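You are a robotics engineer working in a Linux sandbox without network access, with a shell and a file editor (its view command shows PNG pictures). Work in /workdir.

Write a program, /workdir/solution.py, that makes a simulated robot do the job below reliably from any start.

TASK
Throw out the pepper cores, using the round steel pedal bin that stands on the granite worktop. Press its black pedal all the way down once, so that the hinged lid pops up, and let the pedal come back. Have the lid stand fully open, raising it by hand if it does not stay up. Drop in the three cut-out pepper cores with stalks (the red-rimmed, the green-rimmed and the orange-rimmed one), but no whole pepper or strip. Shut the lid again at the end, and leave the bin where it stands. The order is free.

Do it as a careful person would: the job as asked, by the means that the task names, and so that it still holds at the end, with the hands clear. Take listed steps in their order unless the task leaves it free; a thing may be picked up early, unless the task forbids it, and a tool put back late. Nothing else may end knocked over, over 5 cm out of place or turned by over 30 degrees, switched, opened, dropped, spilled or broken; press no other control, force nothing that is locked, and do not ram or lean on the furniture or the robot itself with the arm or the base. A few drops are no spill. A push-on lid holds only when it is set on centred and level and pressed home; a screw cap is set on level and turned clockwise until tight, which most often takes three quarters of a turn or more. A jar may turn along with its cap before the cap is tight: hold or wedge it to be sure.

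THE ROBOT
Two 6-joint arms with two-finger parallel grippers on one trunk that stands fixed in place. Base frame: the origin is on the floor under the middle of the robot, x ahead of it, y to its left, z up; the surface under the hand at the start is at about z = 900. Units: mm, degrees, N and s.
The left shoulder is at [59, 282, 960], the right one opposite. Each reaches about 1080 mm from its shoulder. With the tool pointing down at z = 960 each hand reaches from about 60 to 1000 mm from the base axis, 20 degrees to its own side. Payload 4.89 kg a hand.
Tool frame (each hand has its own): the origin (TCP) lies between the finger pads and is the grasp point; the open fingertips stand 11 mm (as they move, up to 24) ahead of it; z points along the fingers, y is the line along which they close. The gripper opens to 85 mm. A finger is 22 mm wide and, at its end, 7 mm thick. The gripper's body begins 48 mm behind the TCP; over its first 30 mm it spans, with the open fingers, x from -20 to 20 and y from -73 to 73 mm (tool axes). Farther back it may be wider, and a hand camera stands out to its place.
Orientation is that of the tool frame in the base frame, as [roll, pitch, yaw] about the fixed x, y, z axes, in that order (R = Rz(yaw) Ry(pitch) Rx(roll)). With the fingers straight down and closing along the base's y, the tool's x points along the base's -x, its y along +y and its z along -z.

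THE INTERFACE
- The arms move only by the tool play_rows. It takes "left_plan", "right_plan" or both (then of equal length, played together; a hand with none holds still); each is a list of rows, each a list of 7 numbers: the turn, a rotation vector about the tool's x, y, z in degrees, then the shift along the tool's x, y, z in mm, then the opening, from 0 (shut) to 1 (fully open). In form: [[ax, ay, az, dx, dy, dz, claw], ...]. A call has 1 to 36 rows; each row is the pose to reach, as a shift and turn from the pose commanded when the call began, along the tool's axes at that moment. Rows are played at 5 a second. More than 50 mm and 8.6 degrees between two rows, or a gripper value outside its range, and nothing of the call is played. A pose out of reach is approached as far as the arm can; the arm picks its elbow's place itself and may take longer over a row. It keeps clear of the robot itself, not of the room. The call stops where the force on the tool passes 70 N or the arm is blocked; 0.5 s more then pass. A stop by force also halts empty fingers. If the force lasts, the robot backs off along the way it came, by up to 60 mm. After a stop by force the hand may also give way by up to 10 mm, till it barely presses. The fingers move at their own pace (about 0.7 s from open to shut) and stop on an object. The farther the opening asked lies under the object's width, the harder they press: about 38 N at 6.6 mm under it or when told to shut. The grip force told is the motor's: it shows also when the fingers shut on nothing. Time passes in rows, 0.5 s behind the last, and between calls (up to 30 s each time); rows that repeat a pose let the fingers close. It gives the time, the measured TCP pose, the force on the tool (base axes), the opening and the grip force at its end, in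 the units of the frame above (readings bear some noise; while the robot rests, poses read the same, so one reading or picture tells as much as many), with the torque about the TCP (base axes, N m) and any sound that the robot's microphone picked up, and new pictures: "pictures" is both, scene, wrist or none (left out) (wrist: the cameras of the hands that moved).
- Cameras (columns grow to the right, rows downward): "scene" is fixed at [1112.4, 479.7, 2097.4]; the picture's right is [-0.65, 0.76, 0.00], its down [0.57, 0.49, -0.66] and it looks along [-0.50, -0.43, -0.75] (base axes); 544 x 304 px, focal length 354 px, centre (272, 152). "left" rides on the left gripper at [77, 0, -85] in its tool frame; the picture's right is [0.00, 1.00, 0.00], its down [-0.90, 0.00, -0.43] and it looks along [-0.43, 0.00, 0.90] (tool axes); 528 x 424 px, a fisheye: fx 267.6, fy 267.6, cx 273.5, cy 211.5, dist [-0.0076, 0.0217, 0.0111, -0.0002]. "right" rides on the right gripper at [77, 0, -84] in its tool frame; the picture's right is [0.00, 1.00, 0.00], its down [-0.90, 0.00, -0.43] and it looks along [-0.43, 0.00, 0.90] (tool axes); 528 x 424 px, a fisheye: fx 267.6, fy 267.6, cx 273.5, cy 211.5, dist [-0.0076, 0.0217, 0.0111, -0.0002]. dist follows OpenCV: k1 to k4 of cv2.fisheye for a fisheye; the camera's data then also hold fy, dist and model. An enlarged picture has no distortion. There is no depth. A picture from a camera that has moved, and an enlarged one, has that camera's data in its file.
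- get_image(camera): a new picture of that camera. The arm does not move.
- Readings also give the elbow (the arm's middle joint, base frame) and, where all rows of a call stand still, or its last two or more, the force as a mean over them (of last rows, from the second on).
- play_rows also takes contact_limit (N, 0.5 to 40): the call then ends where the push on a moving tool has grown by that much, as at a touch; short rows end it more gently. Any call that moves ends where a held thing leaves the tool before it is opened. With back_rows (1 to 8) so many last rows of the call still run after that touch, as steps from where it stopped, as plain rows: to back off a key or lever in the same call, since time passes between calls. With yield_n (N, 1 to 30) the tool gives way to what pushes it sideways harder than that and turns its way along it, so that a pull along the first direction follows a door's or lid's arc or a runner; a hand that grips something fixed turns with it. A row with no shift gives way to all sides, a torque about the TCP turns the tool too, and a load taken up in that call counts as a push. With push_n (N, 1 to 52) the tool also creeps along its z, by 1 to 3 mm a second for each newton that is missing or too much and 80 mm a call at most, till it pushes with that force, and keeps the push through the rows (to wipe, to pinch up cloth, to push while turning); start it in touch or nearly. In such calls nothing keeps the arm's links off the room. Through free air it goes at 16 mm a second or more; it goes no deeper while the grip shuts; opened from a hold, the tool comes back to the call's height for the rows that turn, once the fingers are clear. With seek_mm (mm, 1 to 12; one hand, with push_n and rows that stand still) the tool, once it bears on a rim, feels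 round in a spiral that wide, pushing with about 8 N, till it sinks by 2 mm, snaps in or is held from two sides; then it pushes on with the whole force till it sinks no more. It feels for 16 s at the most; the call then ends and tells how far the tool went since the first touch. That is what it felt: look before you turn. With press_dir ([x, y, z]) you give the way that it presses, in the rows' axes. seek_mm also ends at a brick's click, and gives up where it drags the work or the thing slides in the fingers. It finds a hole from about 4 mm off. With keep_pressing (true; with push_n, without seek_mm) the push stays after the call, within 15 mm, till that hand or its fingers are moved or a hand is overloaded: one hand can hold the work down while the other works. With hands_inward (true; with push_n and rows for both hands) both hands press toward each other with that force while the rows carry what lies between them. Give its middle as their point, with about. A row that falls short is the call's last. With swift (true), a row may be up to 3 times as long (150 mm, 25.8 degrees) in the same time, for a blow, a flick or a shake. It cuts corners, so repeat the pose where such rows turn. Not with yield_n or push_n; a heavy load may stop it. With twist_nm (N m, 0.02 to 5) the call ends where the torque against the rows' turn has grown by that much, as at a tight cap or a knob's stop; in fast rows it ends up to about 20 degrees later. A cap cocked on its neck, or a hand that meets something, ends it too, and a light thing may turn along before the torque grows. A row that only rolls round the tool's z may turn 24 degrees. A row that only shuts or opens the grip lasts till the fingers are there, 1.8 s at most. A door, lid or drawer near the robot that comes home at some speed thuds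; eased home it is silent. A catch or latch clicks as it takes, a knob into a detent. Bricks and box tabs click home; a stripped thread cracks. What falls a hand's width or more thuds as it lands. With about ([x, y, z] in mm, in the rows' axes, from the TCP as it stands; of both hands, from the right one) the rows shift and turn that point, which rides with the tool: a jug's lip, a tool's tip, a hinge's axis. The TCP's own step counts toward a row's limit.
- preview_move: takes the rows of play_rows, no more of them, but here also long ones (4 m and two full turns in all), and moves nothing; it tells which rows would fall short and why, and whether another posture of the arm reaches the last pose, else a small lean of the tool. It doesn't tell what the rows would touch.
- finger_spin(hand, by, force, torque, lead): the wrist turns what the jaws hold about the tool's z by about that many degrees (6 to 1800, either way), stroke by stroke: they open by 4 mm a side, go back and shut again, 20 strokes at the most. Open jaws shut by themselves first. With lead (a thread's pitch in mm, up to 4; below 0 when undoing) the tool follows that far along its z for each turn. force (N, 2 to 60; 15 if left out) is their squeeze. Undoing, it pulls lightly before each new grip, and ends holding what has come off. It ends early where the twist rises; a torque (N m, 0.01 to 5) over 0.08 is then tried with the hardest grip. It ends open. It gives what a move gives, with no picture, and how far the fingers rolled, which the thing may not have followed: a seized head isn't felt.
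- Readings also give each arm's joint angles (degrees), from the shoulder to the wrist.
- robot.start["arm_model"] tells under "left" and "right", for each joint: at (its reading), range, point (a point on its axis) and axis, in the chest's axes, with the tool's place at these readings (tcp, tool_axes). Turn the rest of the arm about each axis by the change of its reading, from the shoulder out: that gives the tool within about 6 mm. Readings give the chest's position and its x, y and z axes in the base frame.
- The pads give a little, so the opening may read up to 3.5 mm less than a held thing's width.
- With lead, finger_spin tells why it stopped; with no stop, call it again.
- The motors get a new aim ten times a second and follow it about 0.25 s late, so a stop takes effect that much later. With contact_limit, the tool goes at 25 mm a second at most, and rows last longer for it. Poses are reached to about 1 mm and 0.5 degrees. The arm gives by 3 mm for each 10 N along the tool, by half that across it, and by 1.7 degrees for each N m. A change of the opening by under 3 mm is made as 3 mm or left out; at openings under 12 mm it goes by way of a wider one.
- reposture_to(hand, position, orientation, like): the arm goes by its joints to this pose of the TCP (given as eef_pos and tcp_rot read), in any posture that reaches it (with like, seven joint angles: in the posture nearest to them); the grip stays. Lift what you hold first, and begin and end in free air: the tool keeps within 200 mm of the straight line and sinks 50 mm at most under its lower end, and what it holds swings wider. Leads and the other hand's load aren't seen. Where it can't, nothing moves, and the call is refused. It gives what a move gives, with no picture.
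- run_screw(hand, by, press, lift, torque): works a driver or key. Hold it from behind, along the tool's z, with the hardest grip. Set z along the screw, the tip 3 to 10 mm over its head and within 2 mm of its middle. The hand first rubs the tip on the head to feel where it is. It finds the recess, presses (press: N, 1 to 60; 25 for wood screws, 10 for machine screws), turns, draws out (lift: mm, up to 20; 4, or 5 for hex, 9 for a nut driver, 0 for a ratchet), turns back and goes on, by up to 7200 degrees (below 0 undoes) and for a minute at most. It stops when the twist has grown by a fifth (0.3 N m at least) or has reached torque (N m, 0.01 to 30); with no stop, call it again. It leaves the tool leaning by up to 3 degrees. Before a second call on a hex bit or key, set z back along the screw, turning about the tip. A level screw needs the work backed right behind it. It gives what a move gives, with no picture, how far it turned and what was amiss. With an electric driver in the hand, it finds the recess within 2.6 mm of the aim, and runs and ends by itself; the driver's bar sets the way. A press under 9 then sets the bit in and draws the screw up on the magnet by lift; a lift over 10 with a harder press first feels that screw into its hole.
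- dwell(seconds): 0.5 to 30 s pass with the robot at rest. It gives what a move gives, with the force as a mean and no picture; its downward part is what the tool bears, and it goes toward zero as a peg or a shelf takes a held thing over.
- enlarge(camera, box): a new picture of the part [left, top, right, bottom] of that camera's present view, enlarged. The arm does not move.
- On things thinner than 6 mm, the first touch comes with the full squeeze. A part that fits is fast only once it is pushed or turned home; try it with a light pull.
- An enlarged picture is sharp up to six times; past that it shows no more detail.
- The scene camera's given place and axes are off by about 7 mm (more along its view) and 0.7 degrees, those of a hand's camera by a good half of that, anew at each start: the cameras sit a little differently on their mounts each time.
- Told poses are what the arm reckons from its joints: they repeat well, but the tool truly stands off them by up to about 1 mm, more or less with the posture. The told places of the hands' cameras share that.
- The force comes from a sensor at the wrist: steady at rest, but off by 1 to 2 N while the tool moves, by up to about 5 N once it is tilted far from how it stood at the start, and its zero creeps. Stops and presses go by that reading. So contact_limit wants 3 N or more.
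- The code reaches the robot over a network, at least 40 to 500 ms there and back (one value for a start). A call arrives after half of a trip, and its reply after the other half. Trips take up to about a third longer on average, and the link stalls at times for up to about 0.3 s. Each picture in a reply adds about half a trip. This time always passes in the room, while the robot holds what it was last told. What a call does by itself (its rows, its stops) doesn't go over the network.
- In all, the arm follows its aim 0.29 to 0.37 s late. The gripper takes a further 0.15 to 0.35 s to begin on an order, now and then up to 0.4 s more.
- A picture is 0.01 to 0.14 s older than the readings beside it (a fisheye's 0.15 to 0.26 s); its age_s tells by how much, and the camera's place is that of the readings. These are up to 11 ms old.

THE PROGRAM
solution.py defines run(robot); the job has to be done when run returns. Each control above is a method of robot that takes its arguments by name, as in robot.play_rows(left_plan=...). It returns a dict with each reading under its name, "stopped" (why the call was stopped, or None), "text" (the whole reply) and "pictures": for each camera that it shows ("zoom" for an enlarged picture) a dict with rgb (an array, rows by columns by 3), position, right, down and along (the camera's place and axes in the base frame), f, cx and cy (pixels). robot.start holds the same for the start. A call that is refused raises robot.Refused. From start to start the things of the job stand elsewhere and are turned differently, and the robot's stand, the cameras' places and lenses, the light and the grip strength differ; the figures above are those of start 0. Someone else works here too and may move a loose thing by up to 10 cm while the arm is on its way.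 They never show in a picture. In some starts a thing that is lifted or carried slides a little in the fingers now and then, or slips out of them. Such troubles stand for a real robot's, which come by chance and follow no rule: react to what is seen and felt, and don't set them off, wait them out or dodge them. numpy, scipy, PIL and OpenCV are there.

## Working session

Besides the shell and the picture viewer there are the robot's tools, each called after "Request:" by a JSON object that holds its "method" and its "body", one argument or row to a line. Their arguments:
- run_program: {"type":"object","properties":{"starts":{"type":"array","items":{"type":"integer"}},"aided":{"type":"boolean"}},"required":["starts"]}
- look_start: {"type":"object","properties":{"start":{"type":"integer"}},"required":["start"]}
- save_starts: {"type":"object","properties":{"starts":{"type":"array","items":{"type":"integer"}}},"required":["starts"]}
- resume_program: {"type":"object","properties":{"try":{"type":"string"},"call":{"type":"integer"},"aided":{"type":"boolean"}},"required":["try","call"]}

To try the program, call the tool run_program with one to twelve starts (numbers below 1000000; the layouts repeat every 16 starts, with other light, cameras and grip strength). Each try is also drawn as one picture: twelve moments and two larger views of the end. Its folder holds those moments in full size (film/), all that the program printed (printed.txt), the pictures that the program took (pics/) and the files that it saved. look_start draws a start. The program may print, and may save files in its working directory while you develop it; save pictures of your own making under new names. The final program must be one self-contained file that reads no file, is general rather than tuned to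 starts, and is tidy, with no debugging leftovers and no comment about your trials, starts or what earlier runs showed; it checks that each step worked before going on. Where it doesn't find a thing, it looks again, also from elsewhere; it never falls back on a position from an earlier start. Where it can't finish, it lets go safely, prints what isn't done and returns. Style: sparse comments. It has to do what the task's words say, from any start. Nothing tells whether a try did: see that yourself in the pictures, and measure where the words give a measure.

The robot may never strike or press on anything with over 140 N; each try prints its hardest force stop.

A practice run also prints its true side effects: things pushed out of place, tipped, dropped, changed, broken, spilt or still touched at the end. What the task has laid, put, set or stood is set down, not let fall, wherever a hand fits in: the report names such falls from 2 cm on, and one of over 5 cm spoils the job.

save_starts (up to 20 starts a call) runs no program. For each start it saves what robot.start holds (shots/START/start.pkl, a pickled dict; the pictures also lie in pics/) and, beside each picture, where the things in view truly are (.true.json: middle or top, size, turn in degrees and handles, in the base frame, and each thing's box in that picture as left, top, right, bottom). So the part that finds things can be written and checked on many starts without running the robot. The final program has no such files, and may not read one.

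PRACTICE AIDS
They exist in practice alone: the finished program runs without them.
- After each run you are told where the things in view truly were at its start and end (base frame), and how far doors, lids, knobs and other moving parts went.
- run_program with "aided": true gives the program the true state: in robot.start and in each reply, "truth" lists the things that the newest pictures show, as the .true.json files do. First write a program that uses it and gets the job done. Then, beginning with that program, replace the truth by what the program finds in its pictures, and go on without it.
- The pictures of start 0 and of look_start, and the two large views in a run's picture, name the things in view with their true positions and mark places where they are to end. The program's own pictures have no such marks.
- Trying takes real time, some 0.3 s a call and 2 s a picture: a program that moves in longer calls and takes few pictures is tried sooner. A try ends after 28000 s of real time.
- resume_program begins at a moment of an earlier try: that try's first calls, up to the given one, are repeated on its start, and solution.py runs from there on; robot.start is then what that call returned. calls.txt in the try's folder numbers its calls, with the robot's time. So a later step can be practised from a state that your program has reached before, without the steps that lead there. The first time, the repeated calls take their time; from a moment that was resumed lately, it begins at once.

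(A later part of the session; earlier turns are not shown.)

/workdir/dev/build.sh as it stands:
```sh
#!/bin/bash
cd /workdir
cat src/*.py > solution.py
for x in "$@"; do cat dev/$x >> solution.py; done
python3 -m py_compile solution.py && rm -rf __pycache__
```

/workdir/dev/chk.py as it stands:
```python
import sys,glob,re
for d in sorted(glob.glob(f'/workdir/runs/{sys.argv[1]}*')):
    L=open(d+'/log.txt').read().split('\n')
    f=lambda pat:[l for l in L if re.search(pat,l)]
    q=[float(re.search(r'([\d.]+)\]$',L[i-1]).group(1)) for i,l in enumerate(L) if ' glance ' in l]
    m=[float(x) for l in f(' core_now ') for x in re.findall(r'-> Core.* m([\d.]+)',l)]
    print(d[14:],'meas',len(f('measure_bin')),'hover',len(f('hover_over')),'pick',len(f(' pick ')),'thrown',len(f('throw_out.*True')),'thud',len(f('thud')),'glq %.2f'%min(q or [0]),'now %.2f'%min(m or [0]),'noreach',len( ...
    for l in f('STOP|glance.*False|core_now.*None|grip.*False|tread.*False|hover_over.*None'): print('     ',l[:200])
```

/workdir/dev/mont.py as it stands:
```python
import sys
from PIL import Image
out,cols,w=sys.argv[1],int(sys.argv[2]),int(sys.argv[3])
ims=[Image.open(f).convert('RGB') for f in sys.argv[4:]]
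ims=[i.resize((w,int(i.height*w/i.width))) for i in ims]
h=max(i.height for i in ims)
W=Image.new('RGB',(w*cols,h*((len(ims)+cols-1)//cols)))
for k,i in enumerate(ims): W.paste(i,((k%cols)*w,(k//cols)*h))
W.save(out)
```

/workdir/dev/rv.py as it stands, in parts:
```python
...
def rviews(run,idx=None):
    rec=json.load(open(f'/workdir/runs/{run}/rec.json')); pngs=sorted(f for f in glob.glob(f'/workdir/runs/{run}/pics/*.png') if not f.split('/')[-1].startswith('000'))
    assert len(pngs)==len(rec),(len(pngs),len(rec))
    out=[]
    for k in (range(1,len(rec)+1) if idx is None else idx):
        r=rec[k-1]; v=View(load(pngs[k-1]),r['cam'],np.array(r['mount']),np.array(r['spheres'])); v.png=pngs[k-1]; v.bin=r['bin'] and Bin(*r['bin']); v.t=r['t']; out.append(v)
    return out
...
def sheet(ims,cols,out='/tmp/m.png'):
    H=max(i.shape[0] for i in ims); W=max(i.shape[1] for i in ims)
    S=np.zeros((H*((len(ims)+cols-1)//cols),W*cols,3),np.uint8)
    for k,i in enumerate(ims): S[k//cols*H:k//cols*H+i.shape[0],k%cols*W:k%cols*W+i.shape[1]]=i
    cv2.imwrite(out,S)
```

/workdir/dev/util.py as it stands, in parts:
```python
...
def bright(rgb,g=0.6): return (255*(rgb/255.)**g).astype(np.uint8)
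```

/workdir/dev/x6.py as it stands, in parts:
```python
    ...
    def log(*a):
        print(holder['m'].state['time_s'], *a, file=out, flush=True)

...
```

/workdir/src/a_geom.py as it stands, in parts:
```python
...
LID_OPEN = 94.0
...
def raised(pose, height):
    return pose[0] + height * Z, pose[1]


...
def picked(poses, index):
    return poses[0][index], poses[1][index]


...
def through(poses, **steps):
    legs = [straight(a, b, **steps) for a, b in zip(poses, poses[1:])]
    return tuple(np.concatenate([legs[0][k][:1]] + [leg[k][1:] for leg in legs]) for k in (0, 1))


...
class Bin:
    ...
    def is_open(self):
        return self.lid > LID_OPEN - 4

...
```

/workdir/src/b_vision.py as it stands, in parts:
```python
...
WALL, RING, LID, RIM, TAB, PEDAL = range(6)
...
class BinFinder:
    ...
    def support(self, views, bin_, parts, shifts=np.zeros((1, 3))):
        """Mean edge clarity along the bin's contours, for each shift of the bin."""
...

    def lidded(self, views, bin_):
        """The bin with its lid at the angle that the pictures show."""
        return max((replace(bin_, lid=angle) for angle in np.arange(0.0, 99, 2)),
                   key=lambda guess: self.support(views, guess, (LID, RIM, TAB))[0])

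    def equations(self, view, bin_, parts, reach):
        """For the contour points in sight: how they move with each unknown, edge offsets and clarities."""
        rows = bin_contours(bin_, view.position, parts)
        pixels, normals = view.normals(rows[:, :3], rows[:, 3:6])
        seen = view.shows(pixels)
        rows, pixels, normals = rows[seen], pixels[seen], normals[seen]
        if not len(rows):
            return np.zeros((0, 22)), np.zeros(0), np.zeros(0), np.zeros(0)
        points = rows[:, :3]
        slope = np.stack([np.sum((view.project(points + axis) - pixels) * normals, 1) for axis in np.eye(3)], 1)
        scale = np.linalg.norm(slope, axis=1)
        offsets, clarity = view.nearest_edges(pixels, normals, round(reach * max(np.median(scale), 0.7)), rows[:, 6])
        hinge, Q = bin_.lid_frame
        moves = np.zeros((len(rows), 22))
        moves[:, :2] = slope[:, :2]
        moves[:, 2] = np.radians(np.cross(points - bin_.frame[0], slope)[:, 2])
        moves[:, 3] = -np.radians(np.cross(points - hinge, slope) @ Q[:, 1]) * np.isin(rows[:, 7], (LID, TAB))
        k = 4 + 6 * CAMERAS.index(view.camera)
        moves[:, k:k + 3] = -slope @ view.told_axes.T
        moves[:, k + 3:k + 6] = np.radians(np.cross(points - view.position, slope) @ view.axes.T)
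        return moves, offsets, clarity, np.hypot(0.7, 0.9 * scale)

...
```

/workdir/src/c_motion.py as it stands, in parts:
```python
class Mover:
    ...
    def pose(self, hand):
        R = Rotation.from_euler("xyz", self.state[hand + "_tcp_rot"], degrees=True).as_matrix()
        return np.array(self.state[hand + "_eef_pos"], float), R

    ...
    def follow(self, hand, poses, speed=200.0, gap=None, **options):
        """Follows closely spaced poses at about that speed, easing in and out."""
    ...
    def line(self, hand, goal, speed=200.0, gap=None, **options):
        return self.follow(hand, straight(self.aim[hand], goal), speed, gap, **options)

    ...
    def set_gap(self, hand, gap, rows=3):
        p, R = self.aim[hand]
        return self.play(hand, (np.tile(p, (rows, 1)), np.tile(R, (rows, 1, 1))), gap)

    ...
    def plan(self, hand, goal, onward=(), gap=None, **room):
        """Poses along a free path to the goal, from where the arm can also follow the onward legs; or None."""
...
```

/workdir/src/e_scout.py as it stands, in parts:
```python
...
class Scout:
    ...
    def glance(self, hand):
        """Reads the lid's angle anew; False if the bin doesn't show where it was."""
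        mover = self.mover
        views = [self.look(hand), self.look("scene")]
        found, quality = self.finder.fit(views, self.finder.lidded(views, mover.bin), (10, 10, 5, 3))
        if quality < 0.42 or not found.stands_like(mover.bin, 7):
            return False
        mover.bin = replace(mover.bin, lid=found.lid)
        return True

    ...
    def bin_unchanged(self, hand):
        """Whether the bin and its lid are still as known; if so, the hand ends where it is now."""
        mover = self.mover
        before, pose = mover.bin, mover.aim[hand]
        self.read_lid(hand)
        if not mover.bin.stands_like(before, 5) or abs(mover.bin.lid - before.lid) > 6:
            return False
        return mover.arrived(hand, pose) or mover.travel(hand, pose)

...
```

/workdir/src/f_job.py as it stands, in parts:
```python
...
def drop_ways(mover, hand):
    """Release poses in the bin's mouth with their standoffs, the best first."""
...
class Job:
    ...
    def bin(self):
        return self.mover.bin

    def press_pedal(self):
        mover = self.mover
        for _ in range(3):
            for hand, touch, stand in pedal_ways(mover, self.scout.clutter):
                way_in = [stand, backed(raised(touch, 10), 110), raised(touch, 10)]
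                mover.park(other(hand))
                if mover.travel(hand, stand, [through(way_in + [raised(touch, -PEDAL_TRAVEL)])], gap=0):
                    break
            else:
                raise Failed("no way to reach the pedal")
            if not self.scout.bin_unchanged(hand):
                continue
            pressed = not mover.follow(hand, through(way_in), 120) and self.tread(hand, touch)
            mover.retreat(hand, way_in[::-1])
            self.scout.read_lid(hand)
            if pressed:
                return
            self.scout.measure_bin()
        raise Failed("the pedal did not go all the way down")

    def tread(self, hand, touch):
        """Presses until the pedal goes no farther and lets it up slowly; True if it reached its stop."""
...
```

View /tmp/m.png

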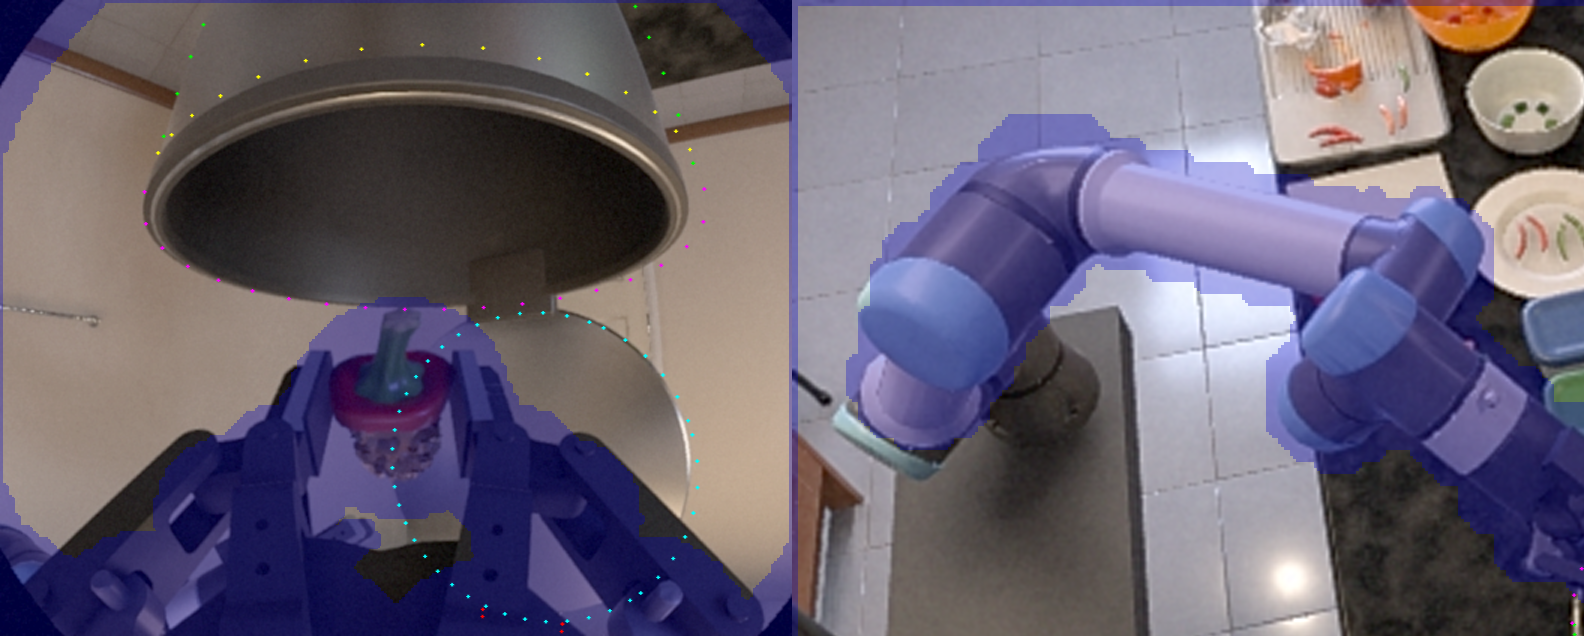

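```bash
cd /workdir && python3 - <<'E'
p='src/b_vision.py'; s=open(p).read()
old=s[s.index('    def lidded'):s.index('    def equations')]
new='''    def lidded(self, views, bin_):
        """The bin with its lid at the angle that the pictures show; in doubt at the angle that it had."""
        guesses = [bin_] + [replace(bin_, lid=angle) for angle in np.arange(0.0, 99, 2)]
        scores = np.array([self.support(views, guess, (LID, RIM, TAB))[0] for guess in guesses])
        return guesses[scores.argmax() if scores.max() > scores[0] + 0.06 else 0]

'''
s=s.replace(old,new); open(p,'w').write(s)
p='src/a_geom.py'; s=open(p).read()
s=s.replace("return self.lid > LID_OPEN - 4","return self.lid > LID_OPEN - 8"); open(p,'w').write(s)
p='src/e_scout.py'; s=open(p).read()
s=s.replace('''        mover.bin = replace(mover.bin, lid=found.lid)
''','''        if abs(found.lid - mover.bin.lid) > (8 if mover.bin.is_open else 3):
            mover.bin = replace(mover.bin, lid=found.lid)
''')
s=s.replace("abs(mover.bin.lid - before.lid) > 6","abs(mover.bin.lid - before.lid) > 8")
open(p,'w').write(s)
p='src/f_job.py'; s=open(p).read()
s=s.replace('''            pressed = not mover.follow(hand, through(way_in), 120) and self.tread(hand, touch)
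''','''            blocked = mover.line(hand, way_in[1], 120) or mover.line(hand, way_in[2], 25, contact_limit=6)
            pressed = not blocked and self.tread(hand, touch)
''')
open(p,'w').write(s)
E
cat > dev/slip.py <<'E'


def _hook(log):
    import os
    rng = np.random.default_rng(int.from_bytes(os.urandom(4), 'little'))
    state = dict(left=3, armed=False, skip=False)
    throw = Job.throw_out

    def throw_out(self, hand):
        m = self.mover
        if state['left'] and not state['skip']:
            state['left'] -= 1
            state['skip'] = True
            gap = m.gap[hand]
            if rng.random() < 0.4:
                m.line(hand, raised(m.aim[hand], -rng.uniform(0, 120)))
            else:
                drop, stand = drop_ways(m, hand)[0]
                path = m.plan(hand, stand)
                if path is None:
                    return throw(self, hand)
                n = max(2, int(len(path[0]) * rng.uniform(0.1, 0.6)))
                m.follow(hand, picked(path, np.s_[:n]))
            m.set_gap(hand, 50, 5)
            m.set_gap(hand, gap, 4)
            log('!! STOP slip at', m.pose(hand)[0])
            return False
        state['skip'] = False
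        return throw(self, hand)
    Job.throw_out = throw_out
E
dev/build.sh x6.py slip.py
```

```text
(no output)
```

Request:
{"method": "run_program", "body": {
  "starts": [33,41,42,43],
  "aided": true
}}

```text
start 33: the program ran to its end; ended at 387 s after 223 calls; force stops 0; side effects: none; picture: runs/021_start33/film.png
truly, at the start (base frame, mm): pedal middle [598.0, -260.0, 939.0], turned to -0.0 degrees (shut 0.0, open 6.0); pedal bin lid middle [747.0, -266.0, 1263.0], turned to -0.0 degrees (shut 0.0, open 94.0); red pepper core middle [604.0, 59.0, 917.0], turned -168.0 degrees; green pepper core middle [485.0, 261.0, 918.0], turned -179.0 degrees; orange pepper core middle [605.0, 269.0, 917.0], turned -13.0 degrees; red bell pepper middle [480.0, 398.0, 936.0], turned -70.0 degrees; green bell pepper middle [575.0, 414.0, 934.0], turned 105.0 degrees; pedal bin middle [748.0, -266.0, 1072.0], turned -92.0 degrees; lid middle [765.0, 255.0, 959.0], turned 2.0 degrees; lid middle [765.0, 135.0, 959.0], turned -2.0 degrees; food box middle [765.0, 255.0, 930.0], turned 2.0 degrees; red pepper strip middle [710.0, 444.0, 912.0], turned -102.0 degrees; food box middle [765.0, 135.0, 930.0], turned -2.0 degrees; red pepper strip middle [735.0, 452.0, 911.0], turned -81.0 degrees; flat paper towel middle [530.0, 555.0, 900.0], its own corners [[421.0, 619.0, 900.0], [429.0, 480.0, 900.0], [639.0, 491.0, 900.0], [631.0, 630.0, 900.0]], 100% lying open; green pepper strip middle [761.0, 428.0, 911.0], turned 82.0 degrees
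truly, at the end (base frame, mm): pedal middle [598.0, -262.0, 939.0], turned to -0.0 degrees (shut 0.0, open 6.0); pedal bin lid middle [747.0, -267.0, 1263.0], turned to -0.0 degrees (shut 0.0, open 94.0); orange pepper core middle [700.0, -254.0, 941.0], turned -170.0 degrees
truly, parts that move: pedal turns from 0 (shut) to 6 (open) degrees: -0 at the start, -0 to 6.5 on the way, -0 at the end; pedal bin lid turns from 0 (shut) to 94 (open) degrees: -0 at the start, -0 to 94 on the way, -0 at the end; top island drawer slides from 0 (shut) to 475 (open) mm: 0 at the start, 0 to 0 on the way, 0 at the end

start 41: the program ran to its end; ended at 322 s after 202 calls; force stops 0; side effects: core is still touched; picture: runs/021_start41/film.png
truly, at the start (base frame, mm): pedal middle [466.0, -262.0, 939.0], turned to -0.0 degrees (shut 0.0, open 6.0); pedal bin lid middle [602.0, -200.0, 1263.0], turned to -0.0 degrees (shut 0.0, open 94.0); red pepper core middle [900.0, 280.0, 917.0], turned 165.0 degrees; green pepper core middle [695.0, 273.0, 918.0], turned -63.0 degrees; orange pepper core middle [748.0, 109.0, 917.0], turned -34.0 degrees; pedal bin middle [602.0, -199.0, 1072.0], turned -65.0 degrees
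truly, at the end (base frame, mm): pedal middle [464.0, -258.0, 939.0], turned to -0.0 degrees (shut 0.0, open 6.0); pedal bin lid middle [600.0, -198.0, 1263.0], turned to -0.0 degrees (shut 0.0, open 94.0); orange pepper core middle [38.0, 166.0, 815.0], turned 135.0 degrees
truly, parts that move: pedal turns from 0 (shut) to 6 (open) degrees: -0 at the start, -0 to 6.5 on the way, -0 at the end; pedal bin lid turns from 0 (shut) to 94 (open) degrees: -0 at the start, -0 to 94 on the way, -0 at the end; top island drawer slides from 0 (shut) to 475 (open) mm: 0 at the start, 0 to 0 on the way, 0 at the end; second island drawer slides from 0 (shut) to 475 (open) mm: 0 at the start, 0 to 0 on the way, 0 at the end; kitchen scale tare button slides from 0 (shut) to 2 (open) mm: -0 at the start, -0 to -0 on the way, -0 at the end
Not done: throwing out the cores (only 1 of the three are known to be in the bin).

start 42: the program ran to its end; ended at 339 s after 213 calls; force stops 0; side effects: none; picture: runs/021_start42/film.png
truly, at the start (base frame, mm): pedal middle [614.0, -221.0, 939.0], turned to -0.0 degrees (shut 0.0, open 6.0); pedal bin lid middle [711.0, -109.0, 1263.0], turned to -0.0 degrees (shut 0.0, open 94.0); red pepper core middle [856.0, 206.0, 917.0], turned -129.0 degrees; green pepper core middle [886.0, 94.0, 918.0], turned 139.0 degrees; orange pepper core middle [920.0, 267.0, 917.0], turned -53.0 degrees; pedal bin middle [712.0, -108.0, 1072.0], turned -41.0 degrees
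truly, at the end (base frame, mm): pedal middle [612.0, -221.0, 939.0], turned to -0.0 degrees (shut 0.0, open 6.0); pedal bin lid middle [711.0, -109.0, 1263.0], turned to -0.0 degrees (shut 0.0, open 94.0); red pepper core middle [833.0, -36.0, 921.0], turned -44.0 degrees
truly, parts that move: pedal turns from 0 (shut) to 6 (open) degrees: -0 at the start, -0 to 6.5 on the way, -0 at the end; pedal bin lid turns from 0 (shut) to 94 (open) degrees: -0 at the start, -0 to 94 on the way, -0 at the end
Not done: throwing out the cores (only 2 of the three are known to be in the bin).

start 43: the program ran to its end; ended at 423 s after 252 calls; force stops 0; side effects: core on the floor; picture: runs/021_start43/film.png
truly, at the start (base frame, mm): pedal middle [545.0, -137.0, 939.0], turned to -0.0 degrees (shut 0.0, open 6.0); pedal bin lid middle [613.0, -5.0, 1263.0], turned to -0.0 degrees (shut 0.0, open 94.0); red pepper core middle [814.0, 338.0, 917.0], turned 35.0 degrees; green pepper core middle [842.0, 236.0, 918.0], turned 13.0 degrees; orange pepper core middle [744.0, 197.0, 917.0], turned 46.0 degrees; pedal bin middle [614.0, -4.0, 1072.0], turned -27.0 degrees; freezer bag middle [803.0, -95.0, 957.0]; paper towel sheet middle [487.0, -291.0, 788.0], its own corners [[368.0, -250.0, 802.0], [528.0, -409.0, 802.0], [584.0, -354.0, 736.0], [424.0, -194.0, 736.0]], 62% lying open
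truly, at the end (base frame, mm): pedal middle [543.0, -137.0, 939.0], turned to -0.0 degrees (shut 0.0, open 6.0); pedal bin lid middle [613.0, -5.0, 1263.0], turned to -0.0 degrees (shut 0.0, open 94.0)
truly, parts that move: pedal turns from 0 (shut) to 6 (open) degrees: -0 at the start, -0 to 6.5 on the way, -0 at the end; pedal bin lid turns from 0 (shut) to 94 (open) degrees: -0 at the start, -0 to 94 on the way, -0 at the end; kitchen scale tare button slides from 0 (shut) to 2 (open) mm: -0 at the start, -0 to -0 on the way, -0 at the end
Not done: throwing out the cores (only 2 of the three are known to be in the bin).
```

```bash
cd /workdir && python3 dev/chk.py 021 | grep -v "held thing"
```

```text
021_start33 meas 1 hover 7 pick 6 thrown 3 thud 5 glq 0.67 now 0.81 noreach 0 387.1 cpu 20 
      131.1 !! STOP slip at [ 601.6   55.2 1085.7]
      216.0 !! STOP slip at [ 505.6  255.8 1036.4]
      303.3 !! STOP slip at [ 715.6   87.2 1271. ]
021_start41 meas 1 hover 23 pick 3 thrown 1 thud 3 glq 0.62 now 0.78 noreach 0 321.8 cpu 26 Not done: throwing out the cores (only 1 of the three are known to be in the bin).
      120.7 !! STOP slip at [ 694.   273.6 1086. ]
      202.4 !! STOP slip at [ 576.3   24.  1334.3]
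021_start42 meas 1 hover 12 pick 12 thrown 2 thud 4 glq 0.72 now 0.74 noreach 19 339.2 cpu 27 Not done: throwing out the cores (only 2 of the three are known to be in the bin).
      137.8 !! STOP slip at [ 831.8  204.3 1088.7]
      232.9 !! STOP slip at [ 877.    98.6 1041.2]
021_start43 meas 1 hover 25 pick 5 thrown 2 thud 4 glq 0.61 now 0.78 noreach 1 423.1 cpu 30 Not done: throwing out the cores (only 2 of the three are known to be in the bin).
      139.5 !! STOP slip at [ 813.8  338.  1098.2]
      151.9 !! STOP left [898.3 357.9 969.5] [-0.5  0.5 -0.4] 70.4 0.0 stopped in row 5 (left hand): the force on the tool changed by as much as was asked; the commanded pose now lies on the row's line, as 
      254.6 !! STOP slip at [ 816.8  320.8 1288.6]
```

```bash
cd /workdir && sed -n '/^202.4/,$p' runs/021_start41/log.txt | grep -v -E " look | fit " | cut -c1-170 | head -24; echo; sed -n '/^137.8/,$p' runs/021_start42/log.txt | grep -E "next_core|pick|core_now" | cut -c1-130 | head -14; echo;  sed -n '/^139.5/,$p' runs/021_start43/log.txt | grep -E "next_core|pick|core_now|STOP" | cut -c1-150 | head -16; python3 dev/mont.py /tmp/m.png 2 640 $(ls runs/021_start41/film/* | tail -4)
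```

```text
202.4 !! STOP slip at [ 576.3   24.  1334.3]
204.6 hover_over [[576.3  24.  917. ]] -> left
204.6 note [[Vleft]] -> []
208.2 park [left] -> True
208.2 park [right] -> False
208.2 note [[Vleft, Vright, Vscene]] -> []
214.3 hover_over [[ 813.5 -201.8  917. ]] -> right
214.3 note [[Vright]] -> []
222.2 hover_over [[708.5 -19.9 917. ]] -> right
222.2 note [[Vright]] -> []
226.7 hover_over [[498.5 -19.9 917. ]] -> right
226.7 note [[Vright]] -> []
230.4 hover_over [[ 393.5 -201.8  917. ]] -> right
230.4 note [[Vright]] -> []
236.1 hover_over [[ 498.5 -383.6  917. ]] -> right
236.1 note [[Vright]] -> []
238.9 hover_over [[ 708.5 -383.6  917. ]] -> right
238.9 note [[Vright]] -> []
245.1 hover_over [[380.   0. 917.]] -> right
245.1 note [[Vright]] -> []
253.8 hover_over [[ 900. -260.  917.]] -> right
253.8 note [[Vright]] -> []
257.0 hover_over [[ 640. -520.  917.]] -> right
257.0 note [[Vright]] -> []

139.9 next_core [] -> Core(orange [920. 266. 917.] 305 m0.86)
144.6 core_now [left, Core(orange [920. 266. 917.] 305 m0.86)] -> Core(orange [924. 268. 917.] 305 m0.89)
146.8 core_now [left, Core(orange [924. 268. 917.] 305 m0.89)] -> Core(orange [924. 268. 917.] 300 m0.86)
170.9 pick [Core(orange [920. 266. 917.] 305 m0.86)] -> [left, [pose[ 897.  270. 1133.] z[ 0.2  -0.04 -0.98], pose[ 901.  272. 102
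195.2 next_core [] -> Core(red [894.  54. 917.] 335 m0.79)
198.1 core_now [left, Core(red [894.  54. 917.] 335 m0.79)] -> Core(red [894.  56. 917.] 335 m0.77)
200.3 core_now [left, Core(red [894.  56. 917.] 335 m0.77)] -> Core(red [892.  54. 917.] 335 m0.74)
227.0 pick [Core(red [894.  54. 917.] 335 m0.79)] -> [left, [pose[ 878.   99. 1130.] z[ 0.14 -0.38 -0.91], pose[ 878.  101. 1025.]
235.6 next_core [] -> Core(green [870. 106. 917.] 130 m0.90)
238.1 core_now [left, Core(green [870. 106. 917.] 130 m0.90)] -> Core(green [870. 106. 917.] 130 m0.90)
240.3 core_now [left, Core(green [870. 106. 917.] 130 m0.90)] -> Core(green [870. 106. 917.] 130 m0.87)
264.8 pick [Core(green [870. 106. 917.] 130 m0.90)] -> [left, [pose[ 855.  124. 1130.] z[ 0.13 -0.16 -0.98], pose[ 855.  124. 1025
287.5 next_core [] -> Core(red [832. -34. 917.] 310 m0.79)
287.5 pick [Core(red [832. -34. 917.] 310 m0.79)] -> None

139.5 !! STOP slip at [ 813.8  338.  1098.2]
141.2 next_core [] -> Core(red [910. 366. 917.] 135 m0.80)
146.2 core_now [left, Core(red [910. 366. 917.] 135 m0.80)] -> Core(red [906. 366. 917.] 145 m0.82)
148.4 core_now [left, Core(red [906. 366. 917.] 145 m0.82)] -> Core(red [906. 368. 917.] 145 m0.78)
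151.9 !! STOP left [898.3 357.9 969.5] [-0.5  0.5 -0.4] 70.4 0.0 stopped in row 5 (left hand): the force on the tool changed by as much as was asked; 
156.8 pick [Core(red [910. 366. 917.] 135 m0.80)] -> None
159.0 next_core [] -> Core(orange [746. 198. 917.] 45 m0.90)
163.8 core_now [left, Core(orange [746. 198. 917.] 45 m0.90)] -> Core(orange [744. 196. 917.] 45 m0.93)
166.1 core_now [left, Core(orange [744. 196. 917.] 45 m0.93)] -> Core(orange [744. 198. 917.] 45 m0.92)
185.0 !! STOP left [745.8 198.3 927.5] [ 0.1 -0.2  0.7] 40.9 2.5 stopped in row 4 (left hand): the held thing left the tool; the commanded pose is now
190.6 pick [Core(orange [746. 198. 917.] 45 m0.90)] -> [left, [pose[ 762.  214. 1130.] z[-0.15 -0.15 -0.98], pose[ 760.  212. 1025.] z[-0.15 -0.15 -0.
215.1 next_core [] -> Core(green [844. 238. 917.] 10 m0.90)
220.0 core_now [left, Core(green [844. 238. 917.] 10 m0.90)] -> Core(green [842. 236. 917.] 10 m0.89)
222.2 core_now [left, Core(green [842. 236. 917.] 10 m0.89)] -> Core(green [844. 236. 917.] 10 m0.85)
241.3 !! STOP left [840.  235.7 928.2] [-0.1  0.4  0.2] 40.9 2.5 stopped in row 4 (left hand): the held thing left the tool; the commanded pose is now
247.0 pick [Core(green [844. 238. 917.] 10 m0.90)] -> [left, [pose[ 821.  234. 1130.] z[ 0.2   0.04 -0.98], pose[ 819.  232. 1025.] z[ 0.2   0.04 -0.9
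```

View /workdir/runs/021_start41/film.png

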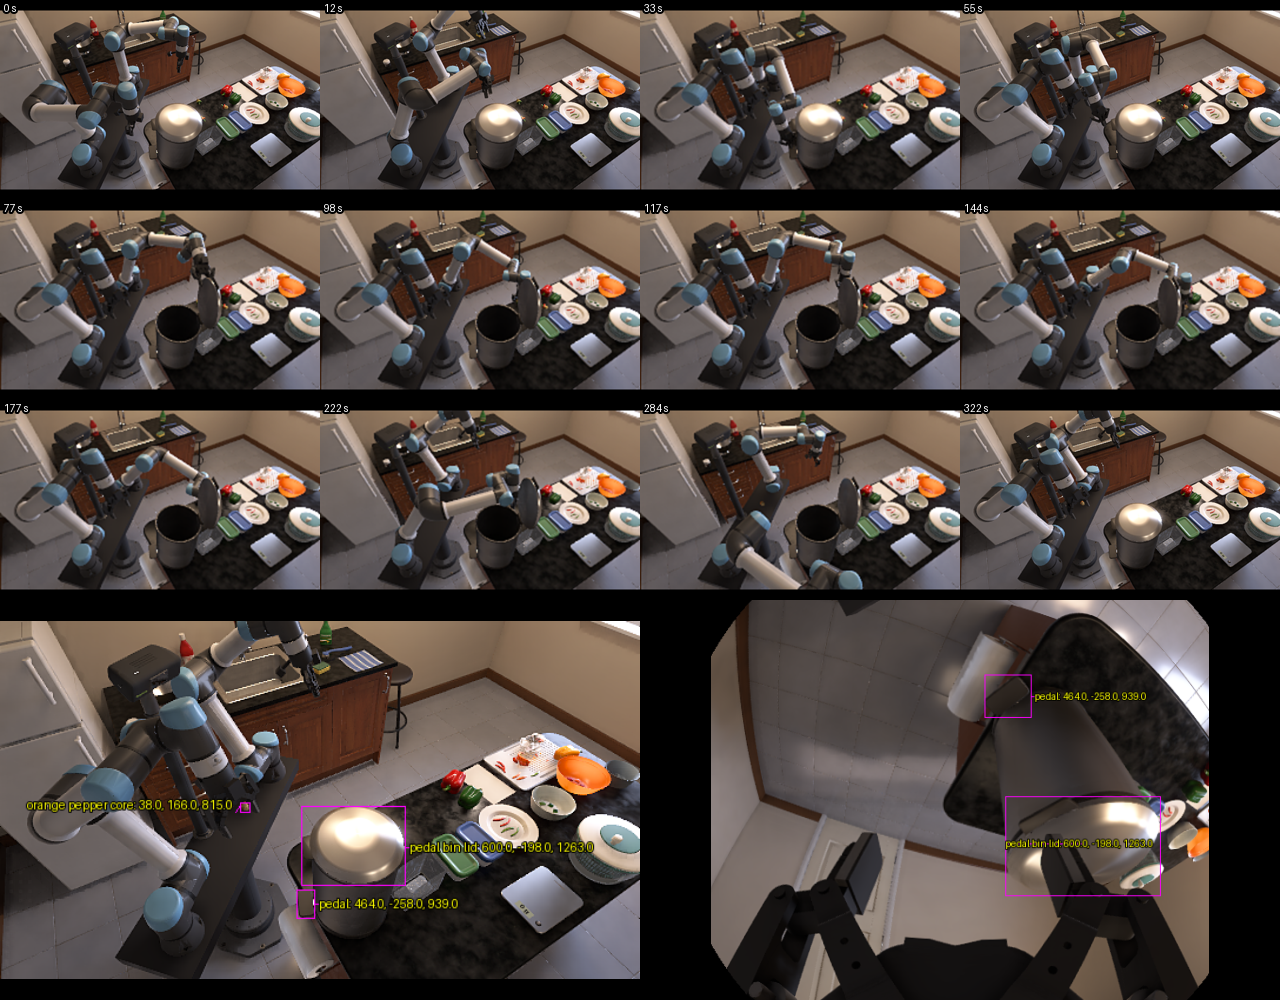

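```bash
cd /workdir && sed -n '/^120.7/,/^202.4/p' runs/021_start41/log.txt | grep -E "look|next_core|pick|note|STOP" | cut -c1-150 | head -24; grep -E "look" runs/021_start43/log.txt | awk '{printf "%s:%s ",$1,$3}'; echo; grep -E "look" runs/021_start42/log.txt | awk '{printf "%s:%s ",$1,$3}'
```

```text
120.7 !! STOP slip at [ 694.   273.6 1086. ]
122.5 look 19 left
122.5 note [[Vleft]] -> [Core(orange [748. 108. 917.] 330 m0.87), Core(green [872. 260. 917.] 335 m0.82)]
124.9 look 20 left
124.9 note [[Vleft]] -> [Core(orange [746. 108. 917.] 325 m0.94), Core(green [870. 260. 917.] 335 m0.83), Core(red [904. 282. 917.] 165 m0.82)]
124.9 next_core [] -> Core(red [904. 282. 917.] 165 m0.82)
127.9 look 21 left
129.9 look 22 left
149.7 pick [Core(red [904. 282. 917.] 165 m0.82)] -> [left, [pose[ 882.  288. 1130.] z[ 0.2  -0.05 -0.98], pose[ 878.  288. 1025.] z[ 0.2  -0.05 -0.98
156.2 look 23 left
156.2 look 24 scene
166.9 look 25 left
166.9 note [[Vleft]] -> [Core(orange [748. 110. 917.] 325 m0.91)]
166.9 next_core [] -> Core(orange [748. 110. 917.] 325 m0.91)
169.9 look 26 left
171.9 look 27 left
189.8 !! STOP left [746.1 110.6 925.9] [-0.1 -0.1  0.5] 42.9 0.1 stopped in row 4 (left hand): the held thing left the tool; the commanded pose is now
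195.7 pick [Core(orange [748. 110. 917.] 325 m0.91)] -> [left, [pose[ 748.  110. 1131.] z[ 0.  0. -1.], pose[ 746.  110. 1026.] z[ 0.  0. -1.], pose[7
202.4 !! STOP slip at [ 576.3   24.  1334.3]
5.1:1 5.1:2 5.1:3 11.1:4 14.6:5 14.6:6 14.6:7 26.2:8 26.2:9 60.1:10 60.1:11 71.2:12 71.2:13 98.0:14 98.0:15 103.5:16 106.9:17 109.0:18 141.2:19 146.2:20 148.4:21 159.0:22 163.8:23 166.1:24 200.0:25 200.0:26 215.1:27 220.0:28 222.2:29 256.9:30 260.0:31 262.2:32 298.7:33 298.7:34 310.5:35 317.0:36 317.0:37 317.0:38 323.6:39 327.9:40 330.3:41 336.7:42 340.4:43 343.8:44 346.2:45 348.5:46 351.9:47 355.9:48 359.1:49 363.5:50 367.7:51 371.3:52 374.7:53 377.9:54 381.1:55 385.1:56 389.0:57 398.3:58 398.3:59 416.8:60 416.8:61 
5.1:1 5.1:2 5.1:3 11.3:4 15.3:5 19.4:6 19.4:7 19.4:8 31.8:9 31.8:10 63.7:11 63.7:12 73.5:13 73.5:14 97.8:15 97.8:16 102.2:17 105.9:18 108.0:19 139.9:20 144.6:21 146.8:22 179.5:23 179.5:24 195.2:25 198.1:26 200.3:27 235.6:28 238.1:29 240.3:30 272.9:31 272.9:32 287.5:33 290.1:34 292.6:35 295.2:36 297.8:37 300.4:38 302.9:39 305.4:40 314.6:41 314.6:42 332.9:43 332.9:44 
```

```bash
cd /workdir && cat > /tmp/g.py <<'E'
exec(open('/workdir/dev/rv.py').read())
V=rviews('021_start41',[20,25])+rviews('021_start43',[19,21,30])+rviews('021_start42',[33])
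sheet([cv2.cvtColor(bright(v.rgb,.8),cv2.COLOR_RGB2BGR) for v in V],3)
E
python3 /tmp/g.py; sed -n '/^149.7/,/^166.9/p' runs/021_start41/log.txt | cut -c1-160 | grep -v look;  sed -n '/^254.6/,/^311/p' runs/021_start43/log.txt | cut -c1-160 | grep -E "note|pick|throw|heard"
```

```text
149.7 grip [left] -> True
149.7 pick [Core(red [904. 282. 917.] 165 m0.82)] -> [left, [pose[ 882.  288. 1130.] z[ 0.2  -0.05 -0.98], pose[ 878.  288. 1025.] z[ 0.2  -0.05 -0.98], pose[88
156.2 fit  -> [Bin(603.8 -200.7 203.8 lid 93.6), 0.75]
156.2 glance [left] -> True
156.2 bin_unchanged [left] -> True
161.2 .. left [ 590.3 -207.5 1265.3] [ 1.8  0.7 -0.6] 66.1 0.1  ['heard: thud, thud']
162.9 throw_out [left] -> True
166.9 hover_over [[746. 108. 917.]] -> left
256.9 note [[Vleft]] -> [Core(red [908. 364. 917.] 135 m0.77)]
290.0 pick [Core(red [908. 364. 917.] 135 m0.77)] -> [left, [pose[ 874.  330. 1130.] z[ 0.29  0.29 -0.91], pose[ 874.  330. 1025.] z[ 0.29  0.29 -0.91], pose[89
304.5 .. left [ 606.8  -19.  1200.1] [0.1 0.6 0.1] 66.1 0.1  ['heard: thud']
306.7 throw_out [left] -> True
310.5 note [[Vleft]] -> []
317.0 note [[Vleft, Vright, Vscene]] -> []
323.6 note [[Vright]] -> []
327.9 note [[Vleft]] -> []
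330.3 note [[Vleft]] -> []
336.7 note [[Vright]] -> []
340.4 note [[Vright]] -> []
343.8 note [[Vright]] -> []
346.2 note [[Vright]] -> []
348.5 note [[Vleft]] -> []
351.9 note [[Vright]] -> []
355.9 note [[Vright]] -> []
359.1 note [[Vleft]] -> []
363.5 note [[Vright]] -> []
367.7 note [[Vleft]] -> []
371.3 note [[Vright]] -> []
374.7 note [[Vleft]] -> []
377.9 note [[Vright]] -> []
381.1 note [[Vleft]] -> []
385.1 note [[Vright]] -> []
389.0 note [[Vleft]] -> []
```

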